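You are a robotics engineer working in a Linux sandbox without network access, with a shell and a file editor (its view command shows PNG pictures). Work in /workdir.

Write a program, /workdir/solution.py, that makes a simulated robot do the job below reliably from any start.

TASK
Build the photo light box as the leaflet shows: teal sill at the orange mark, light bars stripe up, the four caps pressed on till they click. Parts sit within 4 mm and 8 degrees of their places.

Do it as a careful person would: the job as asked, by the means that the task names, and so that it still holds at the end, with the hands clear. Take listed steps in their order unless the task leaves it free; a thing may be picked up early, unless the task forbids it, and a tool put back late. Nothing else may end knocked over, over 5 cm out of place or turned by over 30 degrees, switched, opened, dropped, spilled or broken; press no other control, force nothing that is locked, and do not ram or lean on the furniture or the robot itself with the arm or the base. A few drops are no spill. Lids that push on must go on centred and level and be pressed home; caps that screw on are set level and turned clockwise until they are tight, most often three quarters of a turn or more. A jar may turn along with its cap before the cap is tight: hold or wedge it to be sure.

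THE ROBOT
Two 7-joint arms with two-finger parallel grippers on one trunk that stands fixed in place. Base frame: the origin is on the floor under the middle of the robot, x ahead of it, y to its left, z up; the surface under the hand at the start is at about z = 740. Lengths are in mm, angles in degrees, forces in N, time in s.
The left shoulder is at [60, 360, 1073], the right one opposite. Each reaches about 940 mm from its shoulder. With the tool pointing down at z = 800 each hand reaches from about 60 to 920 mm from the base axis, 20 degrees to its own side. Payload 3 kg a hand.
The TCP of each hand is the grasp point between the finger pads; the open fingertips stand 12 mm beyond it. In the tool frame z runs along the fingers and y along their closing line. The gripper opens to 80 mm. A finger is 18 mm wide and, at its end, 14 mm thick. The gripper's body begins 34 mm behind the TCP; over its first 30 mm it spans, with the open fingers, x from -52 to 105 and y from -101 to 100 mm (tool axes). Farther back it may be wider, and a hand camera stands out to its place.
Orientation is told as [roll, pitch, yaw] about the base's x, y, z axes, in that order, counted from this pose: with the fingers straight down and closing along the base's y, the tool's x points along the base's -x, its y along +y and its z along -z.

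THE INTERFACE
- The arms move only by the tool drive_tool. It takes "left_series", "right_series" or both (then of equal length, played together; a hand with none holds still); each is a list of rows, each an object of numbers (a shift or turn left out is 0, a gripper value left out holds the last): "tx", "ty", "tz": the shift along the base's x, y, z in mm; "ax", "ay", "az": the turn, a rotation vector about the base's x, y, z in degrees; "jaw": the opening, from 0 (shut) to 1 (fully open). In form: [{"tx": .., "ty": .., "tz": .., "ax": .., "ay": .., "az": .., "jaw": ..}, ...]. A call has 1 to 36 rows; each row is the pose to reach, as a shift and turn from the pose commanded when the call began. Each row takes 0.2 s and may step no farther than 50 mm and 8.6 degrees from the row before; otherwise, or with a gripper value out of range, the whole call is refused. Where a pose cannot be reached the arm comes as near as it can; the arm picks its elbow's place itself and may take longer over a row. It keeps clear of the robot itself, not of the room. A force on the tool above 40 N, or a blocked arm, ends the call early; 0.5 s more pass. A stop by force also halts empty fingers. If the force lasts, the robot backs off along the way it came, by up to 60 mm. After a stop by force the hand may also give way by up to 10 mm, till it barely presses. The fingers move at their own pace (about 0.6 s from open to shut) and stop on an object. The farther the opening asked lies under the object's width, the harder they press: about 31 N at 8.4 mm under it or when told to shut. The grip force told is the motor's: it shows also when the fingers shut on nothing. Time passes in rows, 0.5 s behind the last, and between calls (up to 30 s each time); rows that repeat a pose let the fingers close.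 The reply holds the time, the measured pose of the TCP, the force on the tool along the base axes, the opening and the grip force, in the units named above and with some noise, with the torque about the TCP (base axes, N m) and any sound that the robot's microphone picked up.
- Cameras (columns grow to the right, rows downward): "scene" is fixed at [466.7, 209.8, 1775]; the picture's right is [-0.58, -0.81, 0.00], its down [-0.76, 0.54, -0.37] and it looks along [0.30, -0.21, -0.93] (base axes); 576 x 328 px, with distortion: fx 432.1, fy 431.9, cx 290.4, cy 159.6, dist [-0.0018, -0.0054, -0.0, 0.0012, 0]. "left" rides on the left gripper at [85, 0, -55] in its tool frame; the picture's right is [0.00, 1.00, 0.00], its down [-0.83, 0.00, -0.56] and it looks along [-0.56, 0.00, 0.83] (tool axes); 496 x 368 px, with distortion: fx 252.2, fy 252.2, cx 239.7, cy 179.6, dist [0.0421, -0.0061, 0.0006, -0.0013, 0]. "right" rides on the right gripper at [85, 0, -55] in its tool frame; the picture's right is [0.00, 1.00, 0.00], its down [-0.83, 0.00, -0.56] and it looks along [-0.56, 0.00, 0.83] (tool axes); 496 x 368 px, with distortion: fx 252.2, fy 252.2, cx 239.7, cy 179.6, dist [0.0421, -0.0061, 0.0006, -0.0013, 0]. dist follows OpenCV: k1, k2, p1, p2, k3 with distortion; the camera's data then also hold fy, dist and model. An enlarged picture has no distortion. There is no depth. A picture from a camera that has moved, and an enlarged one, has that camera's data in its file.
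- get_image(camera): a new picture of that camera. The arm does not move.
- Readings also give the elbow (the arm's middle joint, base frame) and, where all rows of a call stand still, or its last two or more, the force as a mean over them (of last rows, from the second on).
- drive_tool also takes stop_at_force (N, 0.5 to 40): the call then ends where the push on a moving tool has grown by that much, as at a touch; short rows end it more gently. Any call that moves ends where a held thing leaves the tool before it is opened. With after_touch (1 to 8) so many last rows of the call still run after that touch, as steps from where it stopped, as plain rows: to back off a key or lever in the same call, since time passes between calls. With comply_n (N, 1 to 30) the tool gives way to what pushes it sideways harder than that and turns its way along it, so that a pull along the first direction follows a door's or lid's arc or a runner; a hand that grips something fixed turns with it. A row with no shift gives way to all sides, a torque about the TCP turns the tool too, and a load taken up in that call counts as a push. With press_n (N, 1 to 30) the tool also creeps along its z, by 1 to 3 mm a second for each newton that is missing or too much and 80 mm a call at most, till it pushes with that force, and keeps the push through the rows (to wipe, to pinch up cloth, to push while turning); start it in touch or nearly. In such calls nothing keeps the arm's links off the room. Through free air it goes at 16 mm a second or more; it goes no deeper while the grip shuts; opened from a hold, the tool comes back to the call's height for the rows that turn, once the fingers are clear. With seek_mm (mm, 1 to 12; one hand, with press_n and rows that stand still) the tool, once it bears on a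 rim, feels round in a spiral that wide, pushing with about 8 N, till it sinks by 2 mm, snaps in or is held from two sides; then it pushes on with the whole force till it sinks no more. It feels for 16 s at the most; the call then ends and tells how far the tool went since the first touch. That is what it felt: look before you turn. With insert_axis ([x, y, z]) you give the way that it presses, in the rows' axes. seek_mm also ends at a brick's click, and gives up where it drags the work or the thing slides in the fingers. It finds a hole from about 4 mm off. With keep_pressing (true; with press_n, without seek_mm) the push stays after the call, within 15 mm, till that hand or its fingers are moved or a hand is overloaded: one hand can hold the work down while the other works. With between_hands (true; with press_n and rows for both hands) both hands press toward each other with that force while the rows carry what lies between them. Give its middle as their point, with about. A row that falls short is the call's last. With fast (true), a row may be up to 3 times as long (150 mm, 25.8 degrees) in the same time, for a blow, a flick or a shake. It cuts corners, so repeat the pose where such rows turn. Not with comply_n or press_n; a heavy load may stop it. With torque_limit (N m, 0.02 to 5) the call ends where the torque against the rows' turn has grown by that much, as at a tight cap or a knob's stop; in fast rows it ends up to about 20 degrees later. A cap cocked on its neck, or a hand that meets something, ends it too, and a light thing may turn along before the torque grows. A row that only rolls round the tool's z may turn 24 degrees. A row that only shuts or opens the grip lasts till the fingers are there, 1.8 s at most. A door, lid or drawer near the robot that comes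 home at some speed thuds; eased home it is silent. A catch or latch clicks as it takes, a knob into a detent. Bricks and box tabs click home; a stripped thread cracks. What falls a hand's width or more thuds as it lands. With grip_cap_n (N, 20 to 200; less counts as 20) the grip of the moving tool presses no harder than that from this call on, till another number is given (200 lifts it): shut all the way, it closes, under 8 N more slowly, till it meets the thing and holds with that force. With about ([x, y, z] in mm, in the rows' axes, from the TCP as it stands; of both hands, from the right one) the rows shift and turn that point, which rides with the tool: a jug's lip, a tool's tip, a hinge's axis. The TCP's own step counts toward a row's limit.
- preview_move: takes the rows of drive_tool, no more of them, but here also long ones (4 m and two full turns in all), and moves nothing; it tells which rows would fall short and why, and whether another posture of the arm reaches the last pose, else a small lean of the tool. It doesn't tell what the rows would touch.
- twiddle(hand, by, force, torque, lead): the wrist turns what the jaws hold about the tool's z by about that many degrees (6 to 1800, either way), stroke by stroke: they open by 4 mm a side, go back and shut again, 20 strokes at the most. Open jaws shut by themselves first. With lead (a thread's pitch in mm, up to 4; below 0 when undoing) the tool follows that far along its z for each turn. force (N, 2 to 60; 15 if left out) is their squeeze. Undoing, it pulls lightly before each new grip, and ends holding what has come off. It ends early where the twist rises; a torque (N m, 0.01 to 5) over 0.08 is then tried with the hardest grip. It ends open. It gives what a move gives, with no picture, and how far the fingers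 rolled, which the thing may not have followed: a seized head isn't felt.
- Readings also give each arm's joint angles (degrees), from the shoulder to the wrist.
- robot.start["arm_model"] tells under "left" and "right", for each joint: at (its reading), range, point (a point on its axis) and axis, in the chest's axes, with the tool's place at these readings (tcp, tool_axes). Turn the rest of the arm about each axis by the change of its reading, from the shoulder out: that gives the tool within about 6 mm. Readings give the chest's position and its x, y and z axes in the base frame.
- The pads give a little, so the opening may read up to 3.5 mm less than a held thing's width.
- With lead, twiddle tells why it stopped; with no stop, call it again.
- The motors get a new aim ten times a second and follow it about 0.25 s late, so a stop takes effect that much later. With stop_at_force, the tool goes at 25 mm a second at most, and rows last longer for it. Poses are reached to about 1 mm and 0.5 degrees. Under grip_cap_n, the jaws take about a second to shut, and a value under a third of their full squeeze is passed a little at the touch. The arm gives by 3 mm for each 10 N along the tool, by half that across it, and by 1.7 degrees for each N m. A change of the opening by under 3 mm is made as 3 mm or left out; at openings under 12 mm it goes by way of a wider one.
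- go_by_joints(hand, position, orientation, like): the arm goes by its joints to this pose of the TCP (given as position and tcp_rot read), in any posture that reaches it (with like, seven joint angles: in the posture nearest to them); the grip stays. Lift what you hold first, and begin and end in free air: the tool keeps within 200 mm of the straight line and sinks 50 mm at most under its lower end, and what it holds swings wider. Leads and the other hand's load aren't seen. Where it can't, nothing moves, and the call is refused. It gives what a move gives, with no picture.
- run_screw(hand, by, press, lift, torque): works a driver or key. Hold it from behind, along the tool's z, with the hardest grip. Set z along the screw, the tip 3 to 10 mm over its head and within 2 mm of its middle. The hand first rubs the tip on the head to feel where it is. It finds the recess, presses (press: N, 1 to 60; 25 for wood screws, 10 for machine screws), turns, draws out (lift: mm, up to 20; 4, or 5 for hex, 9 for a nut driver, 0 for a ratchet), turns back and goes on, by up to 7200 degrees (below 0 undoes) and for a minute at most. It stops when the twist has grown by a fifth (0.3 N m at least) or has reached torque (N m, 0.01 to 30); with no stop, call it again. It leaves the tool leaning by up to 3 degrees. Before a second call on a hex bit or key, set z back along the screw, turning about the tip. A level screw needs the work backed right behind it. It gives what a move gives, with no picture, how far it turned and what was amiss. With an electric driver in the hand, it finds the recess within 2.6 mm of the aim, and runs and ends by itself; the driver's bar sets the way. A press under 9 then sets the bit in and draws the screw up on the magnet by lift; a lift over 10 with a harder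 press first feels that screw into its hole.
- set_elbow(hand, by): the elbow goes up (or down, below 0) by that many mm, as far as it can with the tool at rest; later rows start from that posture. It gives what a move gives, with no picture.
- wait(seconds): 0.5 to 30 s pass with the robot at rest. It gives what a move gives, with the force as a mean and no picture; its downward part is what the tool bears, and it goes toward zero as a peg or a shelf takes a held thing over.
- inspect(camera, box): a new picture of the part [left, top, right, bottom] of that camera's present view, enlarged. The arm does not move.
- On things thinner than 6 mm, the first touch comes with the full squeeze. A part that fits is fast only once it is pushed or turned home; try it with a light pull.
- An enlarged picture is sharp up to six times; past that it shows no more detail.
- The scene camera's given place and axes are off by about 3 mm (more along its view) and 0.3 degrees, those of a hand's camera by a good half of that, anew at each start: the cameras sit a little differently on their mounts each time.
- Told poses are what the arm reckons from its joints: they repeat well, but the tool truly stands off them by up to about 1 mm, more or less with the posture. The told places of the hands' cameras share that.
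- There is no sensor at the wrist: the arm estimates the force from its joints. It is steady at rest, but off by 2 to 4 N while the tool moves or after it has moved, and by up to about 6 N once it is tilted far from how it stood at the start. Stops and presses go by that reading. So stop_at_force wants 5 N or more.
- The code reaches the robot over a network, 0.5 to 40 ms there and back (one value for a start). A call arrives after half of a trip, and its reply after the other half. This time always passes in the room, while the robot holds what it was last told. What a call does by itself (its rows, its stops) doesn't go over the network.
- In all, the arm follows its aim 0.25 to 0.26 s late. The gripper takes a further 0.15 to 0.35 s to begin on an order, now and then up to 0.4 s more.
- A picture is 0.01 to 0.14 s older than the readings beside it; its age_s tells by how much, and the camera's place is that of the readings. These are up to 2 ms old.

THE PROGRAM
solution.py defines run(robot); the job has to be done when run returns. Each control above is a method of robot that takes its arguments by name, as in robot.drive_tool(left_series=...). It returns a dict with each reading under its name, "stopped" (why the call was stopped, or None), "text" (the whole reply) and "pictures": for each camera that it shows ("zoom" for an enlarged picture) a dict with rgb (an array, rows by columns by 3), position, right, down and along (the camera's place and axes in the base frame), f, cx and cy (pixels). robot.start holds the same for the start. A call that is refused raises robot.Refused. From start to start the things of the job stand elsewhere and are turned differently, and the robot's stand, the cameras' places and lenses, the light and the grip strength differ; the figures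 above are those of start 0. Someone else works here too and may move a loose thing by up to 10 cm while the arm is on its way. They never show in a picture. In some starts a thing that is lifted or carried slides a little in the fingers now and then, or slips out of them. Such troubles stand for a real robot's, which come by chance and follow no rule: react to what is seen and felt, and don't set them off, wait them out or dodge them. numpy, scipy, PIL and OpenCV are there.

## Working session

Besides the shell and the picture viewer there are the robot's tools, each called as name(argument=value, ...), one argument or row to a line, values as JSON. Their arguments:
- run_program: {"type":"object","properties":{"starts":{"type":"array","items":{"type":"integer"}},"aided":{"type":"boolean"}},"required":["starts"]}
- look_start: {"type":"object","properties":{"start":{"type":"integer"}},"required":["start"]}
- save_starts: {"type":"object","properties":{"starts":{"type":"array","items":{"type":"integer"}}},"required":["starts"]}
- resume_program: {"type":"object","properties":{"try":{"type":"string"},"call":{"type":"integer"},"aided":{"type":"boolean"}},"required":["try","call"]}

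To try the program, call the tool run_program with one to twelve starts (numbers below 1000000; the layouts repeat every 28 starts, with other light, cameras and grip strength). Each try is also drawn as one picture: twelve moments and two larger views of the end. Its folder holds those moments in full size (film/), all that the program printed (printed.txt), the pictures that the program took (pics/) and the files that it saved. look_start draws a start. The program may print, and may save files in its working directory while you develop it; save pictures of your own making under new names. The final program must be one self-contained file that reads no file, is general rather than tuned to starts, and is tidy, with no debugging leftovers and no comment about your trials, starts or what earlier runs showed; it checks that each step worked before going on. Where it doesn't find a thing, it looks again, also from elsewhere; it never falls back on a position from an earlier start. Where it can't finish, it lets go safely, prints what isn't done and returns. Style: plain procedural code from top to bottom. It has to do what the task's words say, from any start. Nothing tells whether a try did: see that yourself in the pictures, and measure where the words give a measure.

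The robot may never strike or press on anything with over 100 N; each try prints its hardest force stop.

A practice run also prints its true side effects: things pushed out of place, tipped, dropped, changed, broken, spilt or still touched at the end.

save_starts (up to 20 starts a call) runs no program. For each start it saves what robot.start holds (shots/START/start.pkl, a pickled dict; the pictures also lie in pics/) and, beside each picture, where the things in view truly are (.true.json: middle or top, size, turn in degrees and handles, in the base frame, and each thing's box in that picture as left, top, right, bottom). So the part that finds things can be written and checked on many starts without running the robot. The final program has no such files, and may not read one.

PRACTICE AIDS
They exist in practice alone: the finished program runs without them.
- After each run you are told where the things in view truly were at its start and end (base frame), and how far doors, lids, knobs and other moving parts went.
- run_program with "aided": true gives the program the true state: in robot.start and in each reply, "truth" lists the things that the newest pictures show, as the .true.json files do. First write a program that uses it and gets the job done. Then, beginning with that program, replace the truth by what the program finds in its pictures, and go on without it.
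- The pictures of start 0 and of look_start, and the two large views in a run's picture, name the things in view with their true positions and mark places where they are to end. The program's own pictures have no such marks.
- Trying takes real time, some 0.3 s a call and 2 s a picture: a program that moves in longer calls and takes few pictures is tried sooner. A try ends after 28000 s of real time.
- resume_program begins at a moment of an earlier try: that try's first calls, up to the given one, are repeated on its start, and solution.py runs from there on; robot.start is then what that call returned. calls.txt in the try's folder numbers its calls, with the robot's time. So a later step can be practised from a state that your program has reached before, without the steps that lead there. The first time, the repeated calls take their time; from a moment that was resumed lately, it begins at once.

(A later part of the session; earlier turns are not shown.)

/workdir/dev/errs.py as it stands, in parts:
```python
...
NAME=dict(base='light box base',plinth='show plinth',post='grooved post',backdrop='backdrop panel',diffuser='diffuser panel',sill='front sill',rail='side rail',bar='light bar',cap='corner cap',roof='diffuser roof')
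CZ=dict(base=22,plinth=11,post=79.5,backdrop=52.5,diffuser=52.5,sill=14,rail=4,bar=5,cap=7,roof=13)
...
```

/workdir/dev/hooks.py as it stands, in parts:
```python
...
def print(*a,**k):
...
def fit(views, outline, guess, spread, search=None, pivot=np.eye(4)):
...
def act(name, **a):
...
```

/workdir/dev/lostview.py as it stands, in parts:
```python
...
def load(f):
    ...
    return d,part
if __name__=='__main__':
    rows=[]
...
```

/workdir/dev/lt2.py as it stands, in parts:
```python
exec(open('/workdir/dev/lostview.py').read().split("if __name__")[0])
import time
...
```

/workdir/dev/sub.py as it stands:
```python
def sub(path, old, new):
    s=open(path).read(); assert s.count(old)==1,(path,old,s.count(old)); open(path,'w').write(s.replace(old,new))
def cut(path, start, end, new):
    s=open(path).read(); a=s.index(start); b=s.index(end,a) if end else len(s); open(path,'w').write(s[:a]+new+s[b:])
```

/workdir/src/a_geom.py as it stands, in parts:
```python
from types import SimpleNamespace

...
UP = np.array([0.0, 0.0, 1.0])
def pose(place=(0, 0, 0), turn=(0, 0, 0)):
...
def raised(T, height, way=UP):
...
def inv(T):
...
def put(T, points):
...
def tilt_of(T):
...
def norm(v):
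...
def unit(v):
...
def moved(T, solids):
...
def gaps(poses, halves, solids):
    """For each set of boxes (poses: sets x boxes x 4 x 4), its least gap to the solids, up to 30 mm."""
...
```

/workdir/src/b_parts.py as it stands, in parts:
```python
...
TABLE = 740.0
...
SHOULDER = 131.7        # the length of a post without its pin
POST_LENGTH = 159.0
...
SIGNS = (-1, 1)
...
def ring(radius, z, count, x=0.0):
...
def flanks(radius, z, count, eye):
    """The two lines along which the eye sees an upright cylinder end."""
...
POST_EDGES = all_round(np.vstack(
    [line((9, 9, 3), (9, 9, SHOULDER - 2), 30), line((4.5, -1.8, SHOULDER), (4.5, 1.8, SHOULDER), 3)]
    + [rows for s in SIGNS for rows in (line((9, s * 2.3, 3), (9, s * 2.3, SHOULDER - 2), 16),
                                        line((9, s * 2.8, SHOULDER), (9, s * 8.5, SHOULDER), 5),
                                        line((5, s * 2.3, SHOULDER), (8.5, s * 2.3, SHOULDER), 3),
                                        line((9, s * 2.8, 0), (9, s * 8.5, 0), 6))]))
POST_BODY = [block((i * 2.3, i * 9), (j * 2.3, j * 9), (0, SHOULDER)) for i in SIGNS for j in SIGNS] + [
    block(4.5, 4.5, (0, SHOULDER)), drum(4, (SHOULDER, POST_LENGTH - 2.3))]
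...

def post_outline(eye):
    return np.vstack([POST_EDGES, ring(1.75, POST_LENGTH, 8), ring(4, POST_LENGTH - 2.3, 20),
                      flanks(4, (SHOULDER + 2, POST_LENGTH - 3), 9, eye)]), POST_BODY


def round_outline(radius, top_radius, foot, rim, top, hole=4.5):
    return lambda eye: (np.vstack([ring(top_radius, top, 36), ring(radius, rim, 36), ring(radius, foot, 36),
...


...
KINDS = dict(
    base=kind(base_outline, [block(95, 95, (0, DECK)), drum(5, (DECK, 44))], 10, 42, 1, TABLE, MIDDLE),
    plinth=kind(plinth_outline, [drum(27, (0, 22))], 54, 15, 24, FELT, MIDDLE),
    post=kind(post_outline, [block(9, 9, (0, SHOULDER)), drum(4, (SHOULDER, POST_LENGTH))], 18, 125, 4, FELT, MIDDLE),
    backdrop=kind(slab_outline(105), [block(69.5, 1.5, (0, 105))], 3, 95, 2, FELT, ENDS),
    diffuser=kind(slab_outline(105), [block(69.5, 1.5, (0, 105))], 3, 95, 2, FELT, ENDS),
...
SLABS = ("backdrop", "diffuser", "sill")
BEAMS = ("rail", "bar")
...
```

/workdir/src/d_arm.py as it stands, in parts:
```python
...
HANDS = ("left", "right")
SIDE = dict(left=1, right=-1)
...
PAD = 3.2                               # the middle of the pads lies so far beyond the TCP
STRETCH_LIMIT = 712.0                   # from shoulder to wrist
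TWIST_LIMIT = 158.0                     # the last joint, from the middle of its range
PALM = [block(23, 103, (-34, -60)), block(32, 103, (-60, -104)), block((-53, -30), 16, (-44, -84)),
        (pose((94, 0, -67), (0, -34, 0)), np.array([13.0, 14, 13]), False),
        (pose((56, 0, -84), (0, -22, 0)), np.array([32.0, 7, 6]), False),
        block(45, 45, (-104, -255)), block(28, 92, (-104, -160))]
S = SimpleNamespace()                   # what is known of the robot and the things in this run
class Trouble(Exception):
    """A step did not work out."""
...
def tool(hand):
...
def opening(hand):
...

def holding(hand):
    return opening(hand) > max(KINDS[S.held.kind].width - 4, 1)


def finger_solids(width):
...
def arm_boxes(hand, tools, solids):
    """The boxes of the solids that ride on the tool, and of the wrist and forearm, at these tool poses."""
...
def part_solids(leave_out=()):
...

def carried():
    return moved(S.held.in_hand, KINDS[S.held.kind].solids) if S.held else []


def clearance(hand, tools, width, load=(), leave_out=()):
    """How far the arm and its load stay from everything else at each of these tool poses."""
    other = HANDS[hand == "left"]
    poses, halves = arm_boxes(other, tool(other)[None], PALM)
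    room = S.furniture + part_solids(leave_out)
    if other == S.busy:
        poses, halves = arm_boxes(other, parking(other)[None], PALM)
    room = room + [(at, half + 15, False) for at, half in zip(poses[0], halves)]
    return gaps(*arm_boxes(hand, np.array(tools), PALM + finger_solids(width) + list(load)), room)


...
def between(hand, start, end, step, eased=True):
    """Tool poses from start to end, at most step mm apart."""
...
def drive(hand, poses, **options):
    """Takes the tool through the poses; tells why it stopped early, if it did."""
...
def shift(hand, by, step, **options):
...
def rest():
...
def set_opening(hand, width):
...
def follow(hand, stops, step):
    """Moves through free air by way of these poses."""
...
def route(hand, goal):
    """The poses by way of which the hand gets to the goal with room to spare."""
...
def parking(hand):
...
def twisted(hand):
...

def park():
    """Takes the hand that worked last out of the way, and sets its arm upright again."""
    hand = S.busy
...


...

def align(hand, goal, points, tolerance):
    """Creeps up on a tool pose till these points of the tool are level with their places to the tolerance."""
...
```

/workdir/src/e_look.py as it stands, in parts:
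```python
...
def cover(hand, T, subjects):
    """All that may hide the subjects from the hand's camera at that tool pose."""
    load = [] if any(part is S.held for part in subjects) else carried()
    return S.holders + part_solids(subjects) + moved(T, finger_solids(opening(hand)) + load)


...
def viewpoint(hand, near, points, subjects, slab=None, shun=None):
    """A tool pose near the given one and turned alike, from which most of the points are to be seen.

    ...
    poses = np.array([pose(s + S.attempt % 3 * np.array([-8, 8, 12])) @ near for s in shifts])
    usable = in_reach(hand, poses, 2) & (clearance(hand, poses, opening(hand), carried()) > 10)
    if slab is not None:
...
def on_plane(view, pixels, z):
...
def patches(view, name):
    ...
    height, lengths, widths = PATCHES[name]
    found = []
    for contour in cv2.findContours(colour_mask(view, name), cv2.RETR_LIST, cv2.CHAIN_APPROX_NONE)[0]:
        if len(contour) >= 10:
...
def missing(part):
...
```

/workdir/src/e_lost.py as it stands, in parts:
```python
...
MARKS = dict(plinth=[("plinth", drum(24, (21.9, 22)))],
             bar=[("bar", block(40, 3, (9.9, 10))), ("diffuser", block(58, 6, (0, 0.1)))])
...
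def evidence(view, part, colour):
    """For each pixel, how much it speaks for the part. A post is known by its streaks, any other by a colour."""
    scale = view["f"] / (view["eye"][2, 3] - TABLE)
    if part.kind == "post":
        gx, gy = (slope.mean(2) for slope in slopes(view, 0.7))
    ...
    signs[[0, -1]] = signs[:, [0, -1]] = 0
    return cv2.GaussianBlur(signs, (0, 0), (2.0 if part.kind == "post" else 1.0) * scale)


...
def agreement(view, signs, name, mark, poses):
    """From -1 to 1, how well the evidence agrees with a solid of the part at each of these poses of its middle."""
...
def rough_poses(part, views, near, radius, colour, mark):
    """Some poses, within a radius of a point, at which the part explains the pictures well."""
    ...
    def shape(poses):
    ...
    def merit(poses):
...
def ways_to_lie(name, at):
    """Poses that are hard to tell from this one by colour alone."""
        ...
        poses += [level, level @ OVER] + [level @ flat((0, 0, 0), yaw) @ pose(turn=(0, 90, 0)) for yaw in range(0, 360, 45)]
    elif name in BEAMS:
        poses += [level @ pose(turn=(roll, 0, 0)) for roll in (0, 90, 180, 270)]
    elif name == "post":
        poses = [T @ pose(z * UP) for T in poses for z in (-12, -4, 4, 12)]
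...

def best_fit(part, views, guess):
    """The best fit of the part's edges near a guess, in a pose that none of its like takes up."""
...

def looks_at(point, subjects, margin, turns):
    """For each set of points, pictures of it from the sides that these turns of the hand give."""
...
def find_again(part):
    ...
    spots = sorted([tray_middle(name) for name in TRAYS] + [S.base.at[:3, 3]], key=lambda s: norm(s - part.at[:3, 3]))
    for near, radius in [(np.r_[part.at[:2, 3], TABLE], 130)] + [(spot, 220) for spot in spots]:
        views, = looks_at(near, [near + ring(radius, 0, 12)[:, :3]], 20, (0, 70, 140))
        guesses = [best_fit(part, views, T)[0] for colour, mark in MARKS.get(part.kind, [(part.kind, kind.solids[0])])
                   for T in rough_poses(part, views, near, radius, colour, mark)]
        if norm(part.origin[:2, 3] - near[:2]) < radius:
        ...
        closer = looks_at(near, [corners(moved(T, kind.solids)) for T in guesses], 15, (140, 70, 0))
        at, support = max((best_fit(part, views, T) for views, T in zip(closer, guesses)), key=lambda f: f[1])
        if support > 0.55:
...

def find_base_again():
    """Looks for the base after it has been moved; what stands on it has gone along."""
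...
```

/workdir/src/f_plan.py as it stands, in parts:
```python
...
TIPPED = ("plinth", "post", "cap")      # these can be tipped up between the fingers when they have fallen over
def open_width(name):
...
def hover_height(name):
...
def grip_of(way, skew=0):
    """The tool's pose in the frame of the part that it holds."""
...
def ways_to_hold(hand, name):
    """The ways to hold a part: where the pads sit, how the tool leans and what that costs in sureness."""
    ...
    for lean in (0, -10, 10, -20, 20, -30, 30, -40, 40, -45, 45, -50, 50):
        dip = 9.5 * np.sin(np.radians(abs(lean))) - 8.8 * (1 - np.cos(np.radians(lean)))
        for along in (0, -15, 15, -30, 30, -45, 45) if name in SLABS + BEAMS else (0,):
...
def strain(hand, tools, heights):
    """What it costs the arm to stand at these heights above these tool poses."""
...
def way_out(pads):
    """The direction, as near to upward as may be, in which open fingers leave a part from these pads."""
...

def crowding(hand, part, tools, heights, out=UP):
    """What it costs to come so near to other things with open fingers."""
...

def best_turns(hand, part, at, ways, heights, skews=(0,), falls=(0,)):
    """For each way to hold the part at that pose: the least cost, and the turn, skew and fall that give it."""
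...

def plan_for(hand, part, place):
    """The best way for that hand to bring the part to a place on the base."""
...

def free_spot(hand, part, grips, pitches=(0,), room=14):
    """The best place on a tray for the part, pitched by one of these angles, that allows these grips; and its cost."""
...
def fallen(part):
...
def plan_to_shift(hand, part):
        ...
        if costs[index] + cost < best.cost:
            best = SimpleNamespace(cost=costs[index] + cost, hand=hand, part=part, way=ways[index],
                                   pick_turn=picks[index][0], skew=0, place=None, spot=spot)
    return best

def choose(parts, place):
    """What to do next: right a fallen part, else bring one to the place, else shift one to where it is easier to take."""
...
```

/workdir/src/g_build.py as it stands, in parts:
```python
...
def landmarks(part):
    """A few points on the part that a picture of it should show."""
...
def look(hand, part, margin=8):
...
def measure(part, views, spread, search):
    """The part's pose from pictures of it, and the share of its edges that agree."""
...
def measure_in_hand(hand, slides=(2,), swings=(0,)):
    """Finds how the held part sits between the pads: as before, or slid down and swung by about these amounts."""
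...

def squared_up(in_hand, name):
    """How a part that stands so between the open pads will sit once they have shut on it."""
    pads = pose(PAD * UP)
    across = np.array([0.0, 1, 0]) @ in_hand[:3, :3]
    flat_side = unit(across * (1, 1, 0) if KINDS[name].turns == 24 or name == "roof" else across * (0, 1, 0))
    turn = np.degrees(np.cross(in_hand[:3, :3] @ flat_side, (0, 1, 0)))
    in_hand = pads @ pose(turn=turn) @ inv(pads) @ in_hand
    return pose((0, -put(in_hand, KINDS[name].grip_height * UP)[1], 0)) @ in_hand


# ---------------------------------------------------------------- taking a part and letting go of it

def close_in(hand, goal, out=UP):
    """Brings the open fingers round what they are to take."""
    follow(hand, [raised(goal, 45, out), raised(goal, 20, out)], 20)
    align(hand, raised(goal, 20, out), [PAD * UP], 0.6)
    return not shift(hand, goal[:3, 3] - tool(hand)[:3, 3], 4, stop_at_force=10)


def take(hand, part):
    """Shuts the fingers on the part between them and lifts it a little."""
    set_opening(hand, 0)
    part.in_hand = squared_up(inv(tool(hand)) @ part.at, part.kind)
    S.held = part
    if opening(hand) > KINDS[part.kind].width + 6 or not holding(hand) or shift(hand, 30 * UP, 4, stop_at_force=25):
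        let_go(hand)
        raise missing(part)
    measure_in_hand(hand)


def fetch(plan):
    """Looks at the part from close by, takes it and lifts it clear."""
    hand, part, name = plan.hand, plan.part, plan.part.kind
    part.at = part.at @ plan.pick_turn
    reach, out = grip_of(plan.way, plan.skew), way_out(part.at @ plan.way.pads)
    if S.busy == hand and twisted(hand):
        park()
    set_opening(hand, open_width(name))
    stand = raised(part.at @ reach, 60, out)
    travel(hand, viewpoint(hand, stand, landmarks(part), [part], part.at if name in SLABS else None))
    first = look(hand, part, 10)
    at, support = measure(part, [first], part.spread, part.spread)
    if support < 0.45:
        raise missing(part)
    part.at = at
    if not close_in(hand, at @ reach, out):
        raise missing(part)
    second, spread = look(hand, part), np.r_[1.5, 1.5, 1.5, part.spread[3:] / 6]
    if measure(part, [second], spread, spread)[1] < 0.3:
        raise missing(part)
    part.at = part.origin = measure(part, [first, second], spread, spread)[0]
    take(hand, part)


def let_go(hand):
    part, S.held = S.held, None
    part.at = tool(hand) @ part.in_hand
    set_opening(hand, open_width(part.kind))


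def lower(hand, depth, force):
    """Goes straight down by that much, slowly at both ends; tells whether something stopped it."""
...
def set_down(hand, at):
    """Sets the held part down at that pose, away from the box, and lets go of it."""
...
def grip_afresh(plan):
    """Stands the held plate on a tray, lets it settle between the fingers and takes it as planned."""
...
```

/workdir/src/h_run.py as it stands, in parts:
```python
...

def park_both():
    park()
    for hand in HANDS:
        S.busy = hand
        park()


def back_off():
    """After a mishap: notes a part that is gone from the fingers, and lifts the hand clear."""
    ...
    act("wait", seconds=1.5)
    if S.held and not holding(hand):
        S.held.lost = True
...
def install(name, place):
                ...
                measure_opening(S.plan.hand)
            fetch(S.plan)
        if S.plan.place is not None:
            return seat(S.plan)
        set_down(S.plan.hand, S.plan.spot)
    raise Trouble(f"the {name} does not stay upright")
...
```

```bash
cd /workdir && cat > /tmp/e1.py <<'E'
exec(open('/workdir/dev/sub.py').read())
g='/workdir/src/e_lost.py'
cut(g,'def best_fit','def looks_at','''def marks_of(name):
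    return MARKS.get(name, [(name, KINDS[name].solids[0])])


def telltale(part, views, at):
    """How well that shows which tells this pose from like ones: a post's pin, any other part's colours."""
    if part.kind == "post":
        return fit(views, pin_outline, at, np.full(6, 0.3))[1]
    middle = (at @ KINDS[part.kind].solids[0][0])[None]
    return np.mean([agreement(view, evidence(view, part, colour), part.kind, mark, middle)[0]
                    for view in views for colour, mark in marks_of(part.kind)])


def best_fit(part, views, guess):
    """The best fit of the part near a guess, in a pose that none of its like takes up; and its merit."""
    kind = KINDS[part.kind]
    middle, half, is_round = kind.solids[0]
    search = np.r_[4, 4, 4, np.minimum(np.degrees(4 / np.sqrt(half @ half - half ** 2)), 20)]
    search[5] *= kind.turns < 24
    fits = [fit(views, kind.outline, T, search, search, middle) for T in ways_to_lie(part.kind, guess)]
    others = part_solids([other for other in S.parts if other.kind != part.kind])
    room = gaps(np.array([[T @ middle] for T, _ in fits]), half[None] * (0.7 if is_round else 1), S.furniture[:1] + others)
    return max(((T, (support + 0.3 * telltale(part, views, T)) * (gap > -4)) for (T, support), gap in zip(fits, room)),
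               key=lambda f: f[1])


''')
sub(g,'''for colour, mark in MARKS.get(part.kind, [(part.kind, kind.solids[0])])
                   for T''','''for colour, mark in marks_of(part.kind)
                   for T''')
sub(g,'''    elif name in BEAMS:
        poses += [level @ pose(turn=(roll, 0, 0)) for roll in (0, 90, 180, 270)]
''','''    elif name in BEAMS + ("sill",):
        poses += [level @ pose(turn=(roll, 0, 0)) for roll in range(-90, 270, 30)]
''')
sub(g,'''    scale = view["f"] / (view["eye"][2, 3] - TABLE)
    if part.kind == "post":''','''    if colour in view:
        return view[colour]
    scale = view["f"] / (view["eye"][2, 3] - TABLE)
    if part.kind == "post":''')
sub(g,'''    return cv2.GaussianBlur(signs, (0, 0), (2.0 if part.kind == "post" else 1.0) * scale)
''','''    view[colour] = cv2.GaussianBlur(signs, (0, 0), (2.0 if part.kind == "post" else 1.0) * scale)
    return view[colour]
''')
b='/workdir/src/b_parts.py'
cut(b,'def post_outline','def round_outline','''def pin_outline(eye):
    return np.vstack([ring(1.75, POST_LENGTH, 8), ring(4, POST_LENGTH - 2.3, 20),
                      flanks(4, (SHOULDER + 2, POST_LENGTH - 3), 9, eye)]), POST_BODY


def post_outline(eye):
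    return np.vstack([POST_EDGES, pin_outline(eye)[0]]), POST_BODY


''')
E
python3 /tmp/e1.py; head -12 dev/errs.py; cat > dev/lt3.py <<'E'
exec(open('/workdir/dev/lostview.py').read().split("if __name__")[0])
import time
np.set_printoptions(precision=1,suppress=True)
def prep(d,part):
    for a,r in d['looks']:
        for vs in r:
            for v in vs:
                if 'cover' not in v: v['cover']=S.holders+part_solids([])+moved(v['tool'],finger_solids(80))
                for k in KINDS: v.pop(k,None)
def centre_of(vs):
    return np.mean([on_plane(v,[np.array(v['image'].shape[1::-1])/2],765)[0] for v in vs],0)
def replay(f,quick):
    d,part=load(f); prep(d,part); k=part.kind; out=[]
    for i in range(0,len(d['looks'])-1,2):
        views=d['looks'][i][1][0]; near=d['looks'][i][0][0]; radius=130 if i==0 else 220
        if quick:
            if i<len(d['looks'])-2 or d['found'] is None: continue
            gs=[d['found']]
        else:
            gs=[best_fit(part,views,T)[0] for c,m in marks_of(k) for T in rough_poses(part,views,near,radius,c,m)]
            if norm(part.origin[:2,3]-near[:2])<radius: gs.append(best_fit(part,views,part.origin)[0])
        sets=d['looks'][i+1][1]
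        fs=[best_fit(part,min(sets,key=lambda vs:norm(centre_of(vs)-put(T,CZ[k]*UP))),T) for T in gs]
        T,s=max(fs,key=lambda f:f[1]); c=put(T,CZ[k]*UP); ts=[t for t in d['truth'] if t['name']==NAME[k]]
        t=min(ts,key=lambda t:norm(t['centre']-c)) if ts else dict(centre=np.zeros(3),tilt=-1)
        e=c-t['centre']; tl=tilt_of(T); dt=abs(tl-t['tilt']); dt=min(dt,abs(180-tl-t['tilt'])) if k in SLABS+('rail','roof') else dt
        out.append(f"{'ok ' if norm(e)<5 and dt<10 else 'BAD'} {s:.2f} {[round(float(x[1]),2) for x in fs]} err {e} tilt {tl:.0f}/{t['tilt']}")
        if s>0.7: break
    return out
if __name__=='__main__':
    for f in sys.argv[2:]:
        t0=time.time(); o=replay(f,sys.argv[1]=='q'); print(f[5:].replace('/lost_',' ')[:-4],f'{time.time()-t0:.0f}s',' || '.join(o),flush=True)
E
export OMP_NUM_THREADS=1; (python3 dev/lt3.py q runs/02*/lost_*plinth.pkl > o1.txt 2>&1 &  python3 dev/lt3.py q runs/02*/lost_*{sill,rail,bar,cap,roof}.pkl > o2.txt 2>&1; wait); cat o1.txt o2.txt
```

```text
import sys,glob,pickle,re,ast,numpy as np
sys.path.insert(0,'/workdir')
exec(''.join(open(f).read() for f in sorted(glob.glob('/workdir/src/*.py'))))
np.set_printoptions(precision=1,suppress=True,linewidth=200)
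NAME=dict(base='light box base',plinth='show plinth',post='grooved post',backdrop='backdrop panel',diffuser='diffuser panel',sill='front sill',rail='side rail',bar='light bar',cap='corner cap',roof='diffuser roof')
CZ=dict(base=22,plinth=11,post=79.5,backdrop=52.5,diffuser=52.5,sill=14,rail=4,bar=5,cap=7,roof=13)
def truths(run):
    out={}
    for l in open(run+'/truth.txt'):
        m=re.match(r'(\d+) fit(\d+) \S+ held (\w+): (.*)',l)
        th=[]
        for t in m[4].split('; '):
021_start0 124_plinth 4s ok  1.05 [1.05] err [-1.1  0.1  0.7] tilt 0/0
021_start0 163_plinth 4s ok  0.59 [0.59] err [-1.   0.4  0.6] tilt 90/90
021_start0 254_plinth 4s ok  1.03 [1.03] err [-1.9  0.1  0.5] tilt 0/0
021_start0 295_plinth 4s ok  0.55 [0.55] err [-1.7 -0.5  0.7] tilt 90/90
021_start0 359_plinth 4s ok  0.64 [0.64] err [-2.   0.2  0.1] tilt 90/90
021_start0 398_plinth 4s ok  1.01 [1.01] err [-1.7  0.2  0.7] tilt 0/0
021_start0 438_plinth 4s ok  0.63 [0.63] err [-1.2  0.   1.3] tilt 90/90
021_start0 500_plinth 4s ok  0.61 [0.61] err [-1.7  0.4  0.8] tilt 89/90
021_start0 542_plinth 4s ok  0.95 [0.95] err [-1.5 -0.2  0.7] tilt 0/0
021_start0 584_plinth 4s ok  0.58 [0.58] err [-1.7  0.3  0.9] tilt 90/90
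021_start0 622_plinth 4s ok  0.58 [0.58] err [-1.4  0.2  0.1] tilt 86/86
021_start0 660_plinth 4s ok  0.91 [0.91] err [-2.1  0.4  1. ] tilt 0/0
021_start0 698_plinth 4s ok  0.69 [0.69] err [-1.7  0.2  0.3] tilt 90/90
021_start0 736_plinth 4s ok  0.66 [0.66] err [-1.2  0.   0.3] tilt 90/90
021_start0 85_plinth 4s ok  1.00 [1.0] err [-1.8  0.2  0.5] tilt 0/0
021_start2 96_plinth 4s ok  0.82 [0.82] err [0.6 0.1 1.5] tilt 0/0
021_start3 97_plinth 4s ok  0.93 [0.93] err [ 1.2 -0.   1.4] tilt 35/35
021_start5 110_plinth 3s ok  0.76 [0.76] err [-0.4 -1.  -0.1] tilt 90/90
021_start5 194_plinth 4s ok  0.76 [0.76] err [-0.  -0.6  0.5] tilt 180/180
021_start5 234_plinth 4s ok  0.66 [0.66] err [-0.2 -0.9  0.8] tilt 90/90
021_start5 272_plinth 3s ok  1.05 [1.05] err [ 0.1 -0.9  0.5] tilt 0/0
021_start5 315_plinth 3s ok  0.69 [0.69] err [ 1.  -0.9  0.3] tilt 90/90
021_start5 400_plinth 4s ok  0.72 [0.72] err [ 0.5 -1.1  0.1] tilt 90/90
021_start5 441_plinth 0s 
021_start5 447_plinth 0s 
021_start5 72_plinth 4s ok  0.80 [0.8] err [-0.  -0.8  0.9] tilt 0/0
021_start6 102_plinth 4s ok  0.93 [0.93] err [-0.   2.1 -1.4] tilt 15/16
021_start6 139_plinth 4s ok  0.57 [0.57] err [-1.1  1.8 -1.1] tilt 90/90
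021_start6 178_plinth 4s ok  1.07 [1.07] err [-0.4  1.9 -1.1] tilt 0/0
021_start6 216_plinth 4s ok  0.69 [0.69] err [-1.   2.  -1.3] tilt 90/90
021_start6 254_plinth 4s ok  0.61 [0.61] err [-1.   2.4 -0.7] tilt 90/90
021_start6 296_plinth 4s ok  1.00 [1.0] err [-0.1  1.9 -1. ] tilt 0/0
021_start6 338_plinth 0s 
021_start6 435_plinth 0s 
022_start35 120_plinth 4s ok  1.07 [1.07] err [-0.7  0.6 -0. ] tilt 0/0
022_start35 161_plinth 4s ok  0.72 [0.72] err [-0.7  0.9 -0.7] tilt 90/90
022_start35 223_plinth 4s ok  0.98 [0.98] err [-1.3  1.2 -0.1] tilt 0/0
022_start35 263_plinth 3s ok  0.62 [0.62] err [-1.1  0.7 -0.4] tilt 90/90
022_start35 303_plinth 3s ok  0.67 [0.67] err [-1.4  0.7 -0.4] tilt 90/90
022_start35 343_plinth 3s ok  1.02 [1.02] err [-0.8  1.2  0. ] tilt 0/0
022_start35 382_plinth 3s ok  0.82 [0.82] err [-0.5  1.1  0.1] tilt 0/0
022_start35 421_plinth 3s ok  1.07 [1.07] err [-0.3  0.9  0.4] tilt 0/0
022_start35 462_plinth 3s ok  0.92 [0.92] err [-0.3  0.8 -0.3] tilt 0/0
022_start35 504_plinth 3s ok  0.69 [0.69] err [-1.3  0.4 -0.8] tilt 90/90
022_start35 542_plinth 3s ok  0.69 [0.69] err [-0.8  0.7 -0.6] tilt 90/90
022_start35 580_plinth 3s ok  1.05 [1.05] err [-1.1  1.4 -0.1] tilt 0/0
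022_start35 619_plinth 3s ok  0.93 [0.93] err [-0.9  0.9  0.1] tilt 0/0
022_start35 658_plinth 3s ok  0.96 [0.96] err [-1.   1.1  0.2] tilt 0/0
022_start35 80_plinth 3s ok  0.96 [0.96] err [-1.2  0.  -0.5] tilt 0/0
022_start32 408_sill 3s BAD 0.53 [0.53] err [-4.   0.5 -3.7] tilt 25/52
022_start32 443_sill 3s ok  0.81 [0.81] err [1.2 1.5 1. ] tilt 52/53
022_start32 472_sill 3s ok  0.67 [0.67] err [1.1 1.4 1.1] tilt 52/53
022_start32 500_sill 3s ok  0.83 [0.83] err [1.3 1.5 0.8] tilt 52/53
022_start32 528_sill 3s ok  0.66 [0.66] err [1.2 1.4 1.2] tilt 52/53
022_start38 370_sill 3s ok  0.80 [0.8] err [ 0.2  1.5 -0.2] tilt 41/41
022_start38 426_sill 3s ok  0.77 [0.77] err [ 0.1  1.6 -0.4] tilt 41/41
022_start38 481_sill 3s ok  0.89 [0.89] err [ 0.1  1.6 -0.2] tilt 41/41
022_start38 536_sill 3s ok  0.77 [0.77] err [-0.   1.4 -0.7] tilt 41/41
022_start38 591_sill 3s ok  0.81 [0.81] err [ 0.2  1.5 -0.5] tilt 41/41
022_start38 646_sill 3s ok  0.80 [0.8] err [ 0.3  1.5 -0.7] tilt 41/41
022_start38 701_sill 3s ok  0.80 [0.8] err [ 0.   1.6 -0.3] tilt 41/41
021_start2 614_rail 2s ok  1.11 [1.11] err [0.4 0.3 0.5] tilt 1/0
021_start2 656_rail 2s ok  1.14 [1.14] err [ 1.1 -0.2  0.5] tilt 1/0
021_start6 1024_rail 3s ok  0.90 [0.9] err [-1.4  2.3 -0.3] tilt 90/90
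021_start6 1052_rail 3s ok  0.89 [0.89] err [-1.4  2.4 -0.6] tilt 90/90
021_start6 943_rail 3s ok  0.92 [0.92] err [-1.5  1.8 -1.1] tilt 90/90
021_start6 995_rail 3s ok  0.90 [0.9] err [-1.4  2.3 -0.5] tilt 90/90
022_start44 378_rail 2s ok  1.13 [1.13] err [ 0.3  0.3 -0. ] tilt 23/24
022_start44 407_rail 2s ok  1.07 [1.07] err [0.2 0.3 0.5] tilt 26/24
022_start44 435_rail 2s ok  1.14 [1.14] err [0.2 0.4 0.3] tilt 23/24
022_start44 463_rail 2s ok  1.10 [1.1] err [0.2 0.2 0.3] tilt 23/24
022_start44 491_rail 2s ok  1.11 [1.11] err [0.2 0.2 0.3] tilt 23/24
022_start44 519_rail 2s ok  1.13 [1.13] err [0.2 0.3 0.3] tilt 23/24
022_start44 547_rail 2s ok  1.13 [1.13] err [0.4 0.4 0.3] tilt 23/24
021_start2 753_bar 5s ok  0.86 [0.86] err [0.6 0.8 0.4] tilt 1/0
021_start2 825_bar 5s ok  0.90 [0.9] err [1.3 0.8 0.5] tilt 1/0
021_start2 1067_cap 4s BAD 0.80 [0.8] err [-68.7  -9.9   0.7] tilt 1/0
021_start2 1133_cap 3s ok  0.65 [0.65] err [1.3 0.9 1.3] tilt 0/0
021_start2 889_cap 4s ok  0.73 [0.73] err [1.3 0.3 0.8] tilt 1/0
021_start2 928_cap 4s BAD 0.81 [0.81] err [-111.  -166.1    1. ] tilt 1/0
021_start2 967_cap 4s BAD 0.78 [0.78] err [-104.7  -83.4    1.4] tilt 1/0
022_start33 581_cap 4s ok  0.97 [0.97] err [-0.3  0.   1.1] tilt 0/0
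022_start6 547_cap 4s BAD 0.78 [0.78] err [ -54.6 -206.4    2. ] tilt 90/0
022_start6 585_cap 4s BAD 0.71 [0.71] err [ -57.4 -187.8   -0. ] tilt 0/0
021_start2 1230_roof 0s ok  1.05 [1.05] err [1.3 0.5 0.9] tilt 0/0
```

```bash
cd /workdir && export OMP_NUM_THREADS=1; (python3 dev/lt3.py q runs/021_start{0,1,2}/lost_*post.pkl > o1.txt 2>&1 &  python3 dev/lt3.py q runs/021_start{3,5,6,8}/lost_*post.pkl > o2.txt 2>&1; python3 dev/lt3.py f runs/022_start32/lost_408* >>o2.txt; wait); cat o1.txt o2.txt
```

```text
021_start0 1024_post 7s ok  0.90 [0.9] err [-1.5  0.4  0.7] tilt 90/90
021_start0 789_post 6s ok  0.90 [0.9] err [-1.4  0.2  0. ] tilt 90/90
021_start0 833_post 5s ok  0.94 [0.94] err [-0.8  1.4  1. ] tilt 0/0
021_start0 941_post 6s ok  0.92 [0.92] err [-1.6  0.5  0.3] tilt 90/90
021_start0 970_post 6s ok  0.78 [0.78] err [-1.2 -0.8  0.7] tilt 90/90
021_start1 114_post 5s ok  0.96 [0.96] err [0.  0.5 0.8] tilt 0/0
021_start1 183_post 5s ok  0.94 [0.94] err [-2.  -0.8  0.8] tilt 0/0
021_start1 253_post 0s 
021_start1 359_post 6s ok  0.95 [0.95] err [-1.6 -0.8 -0.2] tilt 80/79
021_start1 403_post 6s ok  0.88 [0.88] err [ 0.2 -0.3  0.9] tilt 90/90
021_start1 446_post 5s ok  0.91 [0.91] err [ 0.4 -0.3  0.8] tilt 0/0
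021_start1 520_post 6s ok  0.95 [0.95] err [0.1 0.4 0.7] tilt 103/103
021_start1 563_post 6s ok  0.86 [0.86] err [ 0.4 -0.2  0.8] tilt 90/90
021_start1 592_post 6s ok  0.87 [0.87] err [-0.1 -0.1  0.8] tilt 90/90
021_start1 632_post 5s ok  0.89 [0.89] err [0.2 0.7 0.9] tilt 0/0
021_start2 177_post 6s ok  0.79 [0.79] err [0.9 0.5 0.4] tilt 90/90
021_start2 255_post 6s ok  0.83 [0.83] err [0.9 0.6 0.8] tilt 90/90
021_start2 298_post 6s ok  0.71 [0.71] err [0.4 0.4 0.8] tilt 89/89
021_start2 369_post 6s ok  0.96 [0.96] err [ 0.4 -0.4  0.2] tilt 90/90
021_start2 413_post 5s ok  1.02 [1.02] err [0.6 0.4 0.8] tilt 0/0
021_start3 212_post 4s ok  0.77 [0.77] err [-1.   0.8  3.3] tilt 0/0
021_start3 355_post 7s ok  0.94 [0.94] err [-0.3  1.4  0.5] tilt 90/90
021_start3 394_post 6s ok  0.94 [0.94] err [-0.  -1.  -0.4] tilt 90/90
021_start3 436_post 6s ok  0.97 [0.97] err [ 0.3 -0.6 -0.1] tilt 90/90
021_start3 479_post 5s ok  1.02 [1.02] err [ 0.4 -0.4  1. ] tilt 0/0
021_start5 466_post 6s ok  1.00 [1.0] err [ 0.1 -0.6  0.5] tilt 90/90
021_start5 509_post 6s ok  1.02 [1.02] err [ 0.2 -0.9  0.3] tilt 90/90
021_start5 545_post 6s ok  1.00 [1.0] err [ 0.  -1.   0.7] tilt 90/90
021_start5 580_post 6s ok  1.06 [1.06] err [ 0.2 -1.1  0.1] tilt 90/90
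021_start6 554_post 5s ok  0.98 [0.98] err [-0.2  2.4 -0.7] tilt 0/0
021_start6 645_post 5s ok  0.93 [0.93] err [-0.   1.8 -0.9] tilt 0/0
021_start6 746_post 5s ok  0.99 [0.99] err [ 0.4 -0.1  0.6] tilt 0/0
021_start8 124_post 5s ok  1.03 [1.03] err [0.8 0.8 0.8] tilt 0/0
021_start8 222_post 5s ok  1.04 [1.04] err [0.8 1.  0.8] tilt 0/0
021_start8 290_post 6s ok  0.91 [0.91] err [ 0.3  1.1 -0.1] tilt 90/90
021_start8 316_post 6s ok  0.97 [0.97] err [ 0.6  0.7 -0.9] tilt 90/90
021_start8 344_post 6s ok  0.95 [0.95] err [ 0.4  0.7 -0.1] tilt 90/90
022_start32 408_sill 21s ok  0.58 [0.58, 0.28, 0.28, 0.27] err [0.6 0.3 0.9] tilt 51/52
```

```bash
cd /workdir && cat > /tmp/e1.py <<'E'
exec(open('/workdir/dev/sub.py').read())
a='/workdir/src/a_geom.py'; d='/workdir/src/d_arm.py'; e='/workdir/src/e_look.py'; l='/workdir/src/e_lost.py'; f='/workdir/src/f_plan.py'; g='/workdir/src/g_build.py'; h='/workdir/src/h_run.py'
sub(a,'from types import','from itertools import product\nfrom types import')
# ---- arms
sub(d,'''def holding(hand):
    return opening(hand) > max(KINDS[S.held.kind].width - 4, 1)
''','''def other_hand(hand):
    return HANDS[hand == "left"]


def thickness(part, in_hand):
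    """How thick the part is between the pads."""
    half = KINDS[part.kind].solids[0][1]
    return 2 * half[np.abs(in_hand[1, :3]).argmax()] if part.kind in SLABS + BEAMS else KINDS[part.kind].width


def holding(hand, in_hand=None):
    return opening(hand) > max(thickness(S.held, S.held.in_hand if in_hand is None else in_hand) - 4, 1)
''')
sub(d,'''def carried():
    return moved(S.held.in_hand, KINDS[S.held.kind].solids) if S.held else []''','''def carried(hand):
    return moved(S.held.in_hand, KINDS[S.held.kind].solids) if S.held and hand == S.busy else []''')
sub(d,'''    other = HANDS[hand == "left"]
    poses, halves = arm_boxes(other, tool(other)[None], PALM)
    room = S.furniture + part_solids(leave_out)
    if other == S.busy:
        poses, halves = arm_boxes(other, parking(other)[None], PALM)
    room = room + [(at, half + 15, False) for at, half in zip(poses[0], halves)]
''','''    other = other_hand(hand)
    poses, halves = arm_boxes(other, (parking(other) if other == S.busy else tool(other))[None], PALM)
    room = S.furniture + part_solids(leave_out) + [(at, half + 15, False) for at, half in zip(poses[0], halves)]
''')
sub(d,'if S.held and not holding(hand):','if S.held and not holding(S.busy):')
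sub(d,'opening(hand), carried()','opening(hand), carried(hand)')
cut(d,'def park():','def align','''def park(hand):
    """Takes a hand out of the way, and sets its arm upright again."""
    follow(hand, route(hand, parking(hand)), 42)
    if twisted(hand):
        act("go_by_joints", hand=hand, position=[float(v) for v in parking(hand)[:3, 3]],
            orientation=[0, 0, 15 * SIDE[hand]], like=[-15, 12, 0, 105, 0, 62, 0])
    if hand == S.busy:
        S.busy = None


def travel(hand, goal):
    if S.busy == other_hand(hand):
        park(S.busy)
    S.busy = hand
    follow(hand, route(hand, goal), 30 if S.held else 42)


''')
sub(e,'else carried()','else carried(hand)')
sub(e,'opening(hand), carried())','opening(hand), carried(hand))')
sub(l,'''    for near, radius in [(np.r_[part.at[:2, 3], TABLE], 130)] + [(spot, 220) for spot in spots]:''','''    found = []
    for near, radius in [(np.r_[part.at[:2, 3], TABLE], 130)] + [(spot, 220) for spot in spots]:''')
cut(l,'        at, support = max((best_fit(part, views, T) for views, T in zip','def find_base_again','''        found += [best_fit(part, views, T) for views, T in zip(closer, guesses)]
        at, merit = max(found, key=lambda f: f[1])
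        if merit > 0.55:
            break
    if merit < 0.42:
        raise Trouble(f"the {part.kind} was not found")
    part.at, part.lost, part.spread = at, False, np.array([3, 3, 2, 2, 2, 2.0 * (kind.turns < 24)])


''')
# ---- plans
cut(f,'def crowding','def best_turns','''def crowding(hand, part, tools, heights, out=UP, width=None):
    """What it costs to come so near to other things with open fingers."""
    gap = np.min([clearance(hand, raised(raised(tools, h, out), 4), width or open_width(part.kind), leave_out=[part])
                  for h in heights], 0)
    return np.where(gap > 3, (np.maximum(12 - gap, 0) / 4) ** 2, np.inf)


''')
cut(f,'def plan_for','def free_spot','''def plan_for(hand, part, place, afresh=False):
    """The best way for that hand to bring the part to a place on the base: from where it is, or from a fresh grip."""
    name = part.kind
    ways = ways_to_hold(hand, name)
    skews = (0, -4, 4, -8, 8, -12, 12, -16, 16) if name in SLABS else (0,)
    falls = (0, 5, 10, 15, 20, 25, 30, 40, 50) if name in SLABS else (0,)
    top = hover_height(name)
    pick_cost, picks = best_turns(hand, part, part.at, ways, (0, 30, 60), skews)
    place_cost, places = best_turns(hand, part, S.base.at @ place, ways, (0, top / 2, top), falls=falls)
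    cost = np.array([way.cost for way in ways]) + (0 if afresh else pick_cost) + place_cost
    best = cost.argmin()
    return SimpleNamespace(action=fetch, cost=cost[best], hand=hand, part=part, way=ways[best], pick_turn=picks[best][0],
                           skew=picks[best][1], place=place @ places[best][0], fall=places[best][2], tries=0)


''')
sub(f,'''SimpleNamespace(cost=costs[index] + cost, hand=hand, part=part, way=ways[index],
                                   pick_turn''','''SimpleNamespace(action=fetch, cost=costs[index] + cost, hand=hand, part=part, way=ways[index],
                                   pick_turn''')
cut(f,'def choose',None,'''def sides_of(name):
    """Frames in the middle of a box-shaped part, turned in all 24 ways, with its half sizes along their axes."""
    middle, half, _ = KINDS[name].solids[0]
    frames = [middle @ pose(turn=turn) for turn in Rotation.create_group("O").as_rotvec(degrees=True)]
    return [(frame, (half @ np.abs(frame[:3, :3])).round(1)) for frame in frames]


def ways_to_grab(part):
    """The ways to take a plate or a beam by any edge from above, with the fingers askew to it if need be."""
    ways = []
    for (frame, (length, width, height)), skew, lean in product(
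            sides_of(part.kind), range(-65, 66, 5), (0, -20, 20, -40, 40)):
        askew, plate = pose(turn=(skew, 0, 0)), width < 2
        axes, lying = part.at @ frame @ askew @ pose(turn=(0, lean, 0)), part.at @ frame
        if width > 15 or axes[2, 2] < 0.55 or ((lying @ askew)[2, 2] < lying[2, 2] - 0.05 if plate else abs(skew) > 30):
            continue
        upright = frame[2, 2] > 0.5 or (frame[2, 2] < -0.5 and part.kind != "bar")
        for along, depth in product(np.unique(np.linspace(-1, 1, 7) * max(length - 14, 0)),
                                    (3, 6) if height < 2 else (7, 12, 17)):
            edge, slant = frame @ pose((along, 0, height)), depth * np.tan(np.radians(skew))
            ways.append(SimpleNamespace(
                edge=edge, skew=skew, lean=lean, depth=depth, span=2 * height * plate, upright=upright,
                pads=edge @ askew @ pose((0, -slant / 2, PAD_TIP - depth)), opening=2 * width + abs(slant) + 11,
                cost=(skew / (25 if plate else 12)) ** 2 + (lean / 20) ** 2 + (along / 30) ** 2 + 60 / depth + 12 * (not upright)))
    return ways


def scoop_path(at, way):
    """Tool poses that raise a plate's edge on one pad, about its far edge, till shutting the fingers will right it."""
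    start, edge, pads, side = at @ grip_of(way), at @ way.edge, at @ way.pads, np.sign(way.skew)
    sweep = abs(way.skew) - np.degrees(np.arcsin(min((way.opening / 2 - 1.5) / max(way.span, 1), 1)))
    if sweep < 3:
        return [start]
    poses = [pose(put(edge @ pose(-way.span * UP, (side * t * sweep, 0, 0)), way.span * UP) - edge[:3, 3]
                  - side * (7.5 + way.span / 15 * t) * pads[:3, 1]) @ start for t in np.linspace(0, 1, 16)]
    return [start] + poses + [raised(poses[-1], min(way.depth - way.span / 6 - 2, 0) * t, pads[:3, 2]) for t in (0.3, 0.6, 1)]


def plan_to_grab(hand, part, place):
    """The best way for that hand to take a plate or a beam however it lies."""
    best, ways = SimpleNamespace(cost=np.inf), ways_to_grab(part)
    then = plan_for(hand, part, place, afresh=True) if part.kind in SLABS else SimpleNamespace(cost=0)
    tools = np.array([part.at @ grip_of(way) for way in ways])
    costs = strain(hand, tools, (0, 60)) + [way.cost + then.cost for way in ways]
    costs[clearance(hand, raised(tools, 4), 10, leave_out=[part]) < -4] = np.inf
    for index in np.argsort(costs):
        way = ways[index]
        if costs[index] >= best.cost:
            break
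        if gaps(*arm_boxes(hand, tools[[index]], PALM), moved(part.at, KINDS[part.kind].solids))[0] > 3:
            path = np.array(scoop_path(part.at, way)[::-3] + [tools[index]])
            cost = costs[index] + crowding(hand, part, path, (0, 25), way_out(part.at @ way.pads), way.opening).max()
            if cost < best.cost:
                best = SimpleNamespace(action=salvage, cost=cost, hand=hand, part=part, way=way, place=None, spot=part.at,
                                       then=then)
    return best


def choose(parts, place):
    """What to do next: right a fallen part, else bring one to the place, else get one out of where it lies badly."""
    standing = [part for part in parts if not fallen(part)]
    for some, planner in (([part for part in parts if fallen(part) and part.kind in TIPPED], plan_to_shift),
                          (standing, lambda hand, part: plan_for(hand, part, place)),
                          ([part for part in standing if part.kind not in SLABS], plan_to_shift),
                          ([part for part in parts if part.kind in SLABS + BEAMS],
                           lambda hand, part: plan_to_grab(hand, part, place))):
        plans = [planner(hand, part) for hand in S.hands for part in some]
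        if any(np.isfinite(plan.cost) for plan in plans):
            return min(plans, key=lambda plan: plan.cost)
    for part in parts:
        part.lost = True
    raise Trouble(f"no hand can bring the {parts[0].kind} to its place")


''')
sub(d,'''STRETCH_LIMIT = 712.0 ''','''PAD_TIP = 8.8                           # and the fingertips so far beyond that
STRETCH_LIMIT = 712.0 ''')
sub(f,'- 8.8 * (1 - np.cos','- PAD_TIP * (1 - np.cos')
# ---- taking
cut(g,'def squared_up','def lower','''def squared_up(in_hand, name):
    """How a part that stands so between the open pads will sit once they have shut on it."""
    pads, across = pose(PAD * UP), in_hand[1, :3]
    is_round = KINDS[name].turns == 24 or name == "roof"
    flat_side = unit(across * ((1, 1, 0) if is_round else np.abs(across) == np.abs(across).max()))
    turn = np.degrees(np.cross(in_hand[:3, :3] @ flat_side, (0, 1, 0)))
    in_hand = pads @ pose(turn=turn) @ inv(pads) @ in_hand
    return pose((0, -(in_hand @ KINDS[name].solids[0][0])[1, 3], 0)) @ in_hand


# ---------------------------------------------------------------- taking a part and letting go of it

def close_in(hand, goal, out=UP):
    """Brings the open fingers round what they are to take; tells whether they got there."""
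    follow(hand, [raised(goal, 45, out), raised(goal, 20, out)], 20)
    align(hand, raised(goal, 20, out), [PAD * UP], 0.6)
    stopped = shift(hand, goal[:3, 3] - tool(hand)[:3, 3], 4, stop_at_force=10)
    return not stopped or norm((goal - tool(hand))[:3, 3]) < 2.5


def reach_for(hand, part, reach, out, width):
    """Looks at the part from close by, twice, and brings the fingers round it."""
    if S.busy == hand and twisted(hand):
        park(hand)
    set_opening(hand, width)
    stand = raised(part.at @ reach, 60, out)
    travel(hand, viewpoint(hand, stand, landmarks(part), [part], part.at if part.kind in SLABS else None))
    first = look(hand, part, 10)
    at, support = measure(part, [first], part.spread, part.spread)
    if support < 0.45:
        raise missing(part)
    part.at = at
    if not close_in(hand, at @ reach, out):
        raise missing(part)
    second, spread = look(hand, part), np.r_[1.5, 1.5, 1.5, part.spread[3:] / 6]
    if measure(part, [second], spread, spread)[1] < 0.3:
        raise missing(part)
    part.at = part.origin = measure(part, [first, second], spread, spread)[0]


def take(hand, part):
    """Shuts the fingers on the part between them and lifts it a little."""
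    set_opening(hand, 0)
    part.in_hand = squared_up(inv(tool(hand)) @ part.at, part.kind)
    S.held = part
    if opening(hand) > thickness(part, part.in_hand) + 6 or not holding(hand) or shift(hand, 30 * UP, 4, stop_at_force=25):
        let_go(hand)
        raise missing(part)


def fetch(plan):
    hand, part = plan.hand, plan.part
    part.at = part.at @ plan.pick_turn
    reach_for(hand, part, grip_of(plan.way, plan.skew), way_out(part.at @ plan.way.pads), open_width(part.kind))
    take(hand, part)
    measure_in_hand(hand)


def let_go(hand):
    part, S.held = S.held, None
    part.at = tool(hand) @ part.in_hand
    set_opening(hand, max(open_width(part.kind), opening(hand) + 8))


''')
sub(g,'''            break
    take(hand, part)
''','''            break
    take(hand, part)
    measure_in_hand(hand)


# ---------------------------------------------------------------- getting a fallen plate or beam back

def meeting(giver, held, taken):
    """Where to hold a part for the other hand, so that both tools lean alike toward each other; and what it costs."""
    at, a, b = np.eye(4), held[:3, 2], taken[:3, 2]
    at[:3, :3] = Rotation.align_vectors([unit(np.array([0.3, 0, -1])), (0, -SIDE[giver], 0)],
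                                        [unit(a + b), unit(a - b)])[0].as_matrix()
    middle = np.r_[np.clip(S.base.at[0, 3], 450, 660), np.clip(S.held.origin[1, 3], -120, 120), TABLE + 310]
    at[:3, 3] = middle - put(at, (held + taken)[:3, 3] / 2)
    hand = PALM + finger_solids(50)
    gap = gaps(*arm_boxes(giver, (at @ held)[None], hand), moved(at @ taken, hand))[0]
    cost = strain(giver, (at @ held)[None], (0,))[0] + strain(other_hand(giver), (at @ taken)[None], (0,))[0]
    return at, cost - a @ b + (30 - gap) / 5 if gap > 8 else np.inf


def hand_over(grip):
    """Passes the held part to the other hand, which takes it with that grip."""
    giver, taker, part = S.busy, other_hand(S.busy), S.held
    held, width = inv(part.in_hand), thickness(part, inv(grip)) + 24
    travel(giver, meeting(giver, held, grip)[0] @ held)
    part.at = tool(giver) @ part.in_hand
    try:
        set_opening(taker, width)
        aside = max((part.at @ grip @ pose((0, 45 * s, -80)) for s in SIGNS), key=lambda T: T[2, 3] - T[0, 3])
        follow(taker, [aside], 42)
        rest()
        spread = (4, 1, 5, 1 if part.kind in SLABS else 8, 6, 1)
        at, support = fit([look(taker, part, 20)], KINDS[part.kind].outline, part.at, spread, spread, held @ pose(PAD * UP))
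        part.at = at if support > 0.45 else part.at
        follow(taker, [part.at @ grip @ pose(-45 * UP)], 20)
        if not drive(taker, between(taker, tool(taker), part.at @ grip, 5), stop_at_force=14):
            set_opening(taker, 0)
        if opening(taker) > width - 12 or not holding(taker, inv(grip)):
            raise Trouble(f"the {taker} hand did not get hold of the {part.kind}")
        part.in_hand, S.busy = squared_up(inv(tool(taker)) @ part.at, part.kind), taker
    finally:
        idle = other_hand(S.busy)
        set_opening(idle, 45)
        shift(idle, -70 * tool(idle)[:3, 2], 12)
        park(idle)


def same_poses(name):
    """The turns of a plate or a beam that leave it as it was."""
    middle = KINDS[name].solids[0][0]
    turns = [(0, 0, 0), (0, 0, 180)] + [(180, 0, 0), (0, 180, 0)] * (name != "bar")
    return [middle @ pose(turn=turn) @ inv(middle) for turn in turns]


def turn_upright(hand):
    """Has the other hand hold the part by an end or a corner and roll it, and takes it back by its upper side."""
    part, half = S.held, KINDS[S.held.kind].solids[0][1]
    ends = [grip_of(SimpleNamespace(pads=frame @ pose((s * (length - 16), 0, height - 10 - 6 * abs(s))), lean=45 * s))
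            for frame, (length, width, height) in sides_of(part.kind) if width == half.min() and height == half.max()
            for s in (SIGNS if length > 20 else (0,))]
    upper = grip_of(SimpleNamespace(pads=pose(KINDS[part.kind].grip_height * UP), lean=0))
    options = list(product(ends, [turn @ upper for turn in same_poses(part.kind)]))
    costs = [meeting(hand, inv(part.in_hand), end)[1] + meeting(other_hand(hand), end, grip)[1] for end, grip in options]
    if not np.isfinite(min(costs)):
        raise Trouble(f"the hands cannot turn the {part.kind} over")
    for grip in options[np.argmin(costs)]:
        hand_over(grip)


def salvage(plan):
    """Takes a plate or a beam as it lies and gets it upright between the fingers."""
    hand, part, way = plan.hand, plan.part, plan.way
    reach_for(hand, part, grip_of(way), way_out(part.at @ way.pads), way.opening)
    path = scoop_path(tool(hand) @ inv(grip_of(way)), way)[1:]
    if path:
        drive(hand, path, stop_at_force=25)
        pads = way.edge @ pose((PAD_TIP - max(way.depth, way.span / 6 + 2)) * UP)
        part.at = tool(hand) @ inv(grip_of(SimpleNamespace(pads=pads, lean=way.lean)))
    take(hand, part)
    if not way.upright:
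        turn_upright(hand)
    part.in_hand = min((part.in_hand @ turn for turn in same_poses(part.kind)), key=lambda T: T[2, 2])
    part.at = tool(hand) @ part.in_hand
    if part.kind in SLABS:
        S.plan = plan.then
        grip_afresh(S.plan)
    else:
        plan.spot = free_spot(hand, part, [inv(part.in_hand)])[0]
''')
cut(h,'def park_both','def back_off','''def park_both():
    for hand in sorted(HANDS, key=lambda hand: hand != S.busy):
        S.busy = hand
        park(hand)


''')
sub(h,'''            fetch(S.plan)
''','''            S.plan.action(S.plan)
''')
sub(h,'set_down(S.plan.hand, S.plan.spot)','set_down(S.busy, S.plan.spot)')
sub(h,'''    park()


def run''','''    park_both()


def run''')
E
python3 /tmp/e1.py; grep -n "park()" src/*.py dev/hooks.py dev/x9.py dev/x8.py; bash dev/build.sh
```

```text
dev/x9.py:12:    park(); print('END')
dev/x8.py:10:    park()
built
```

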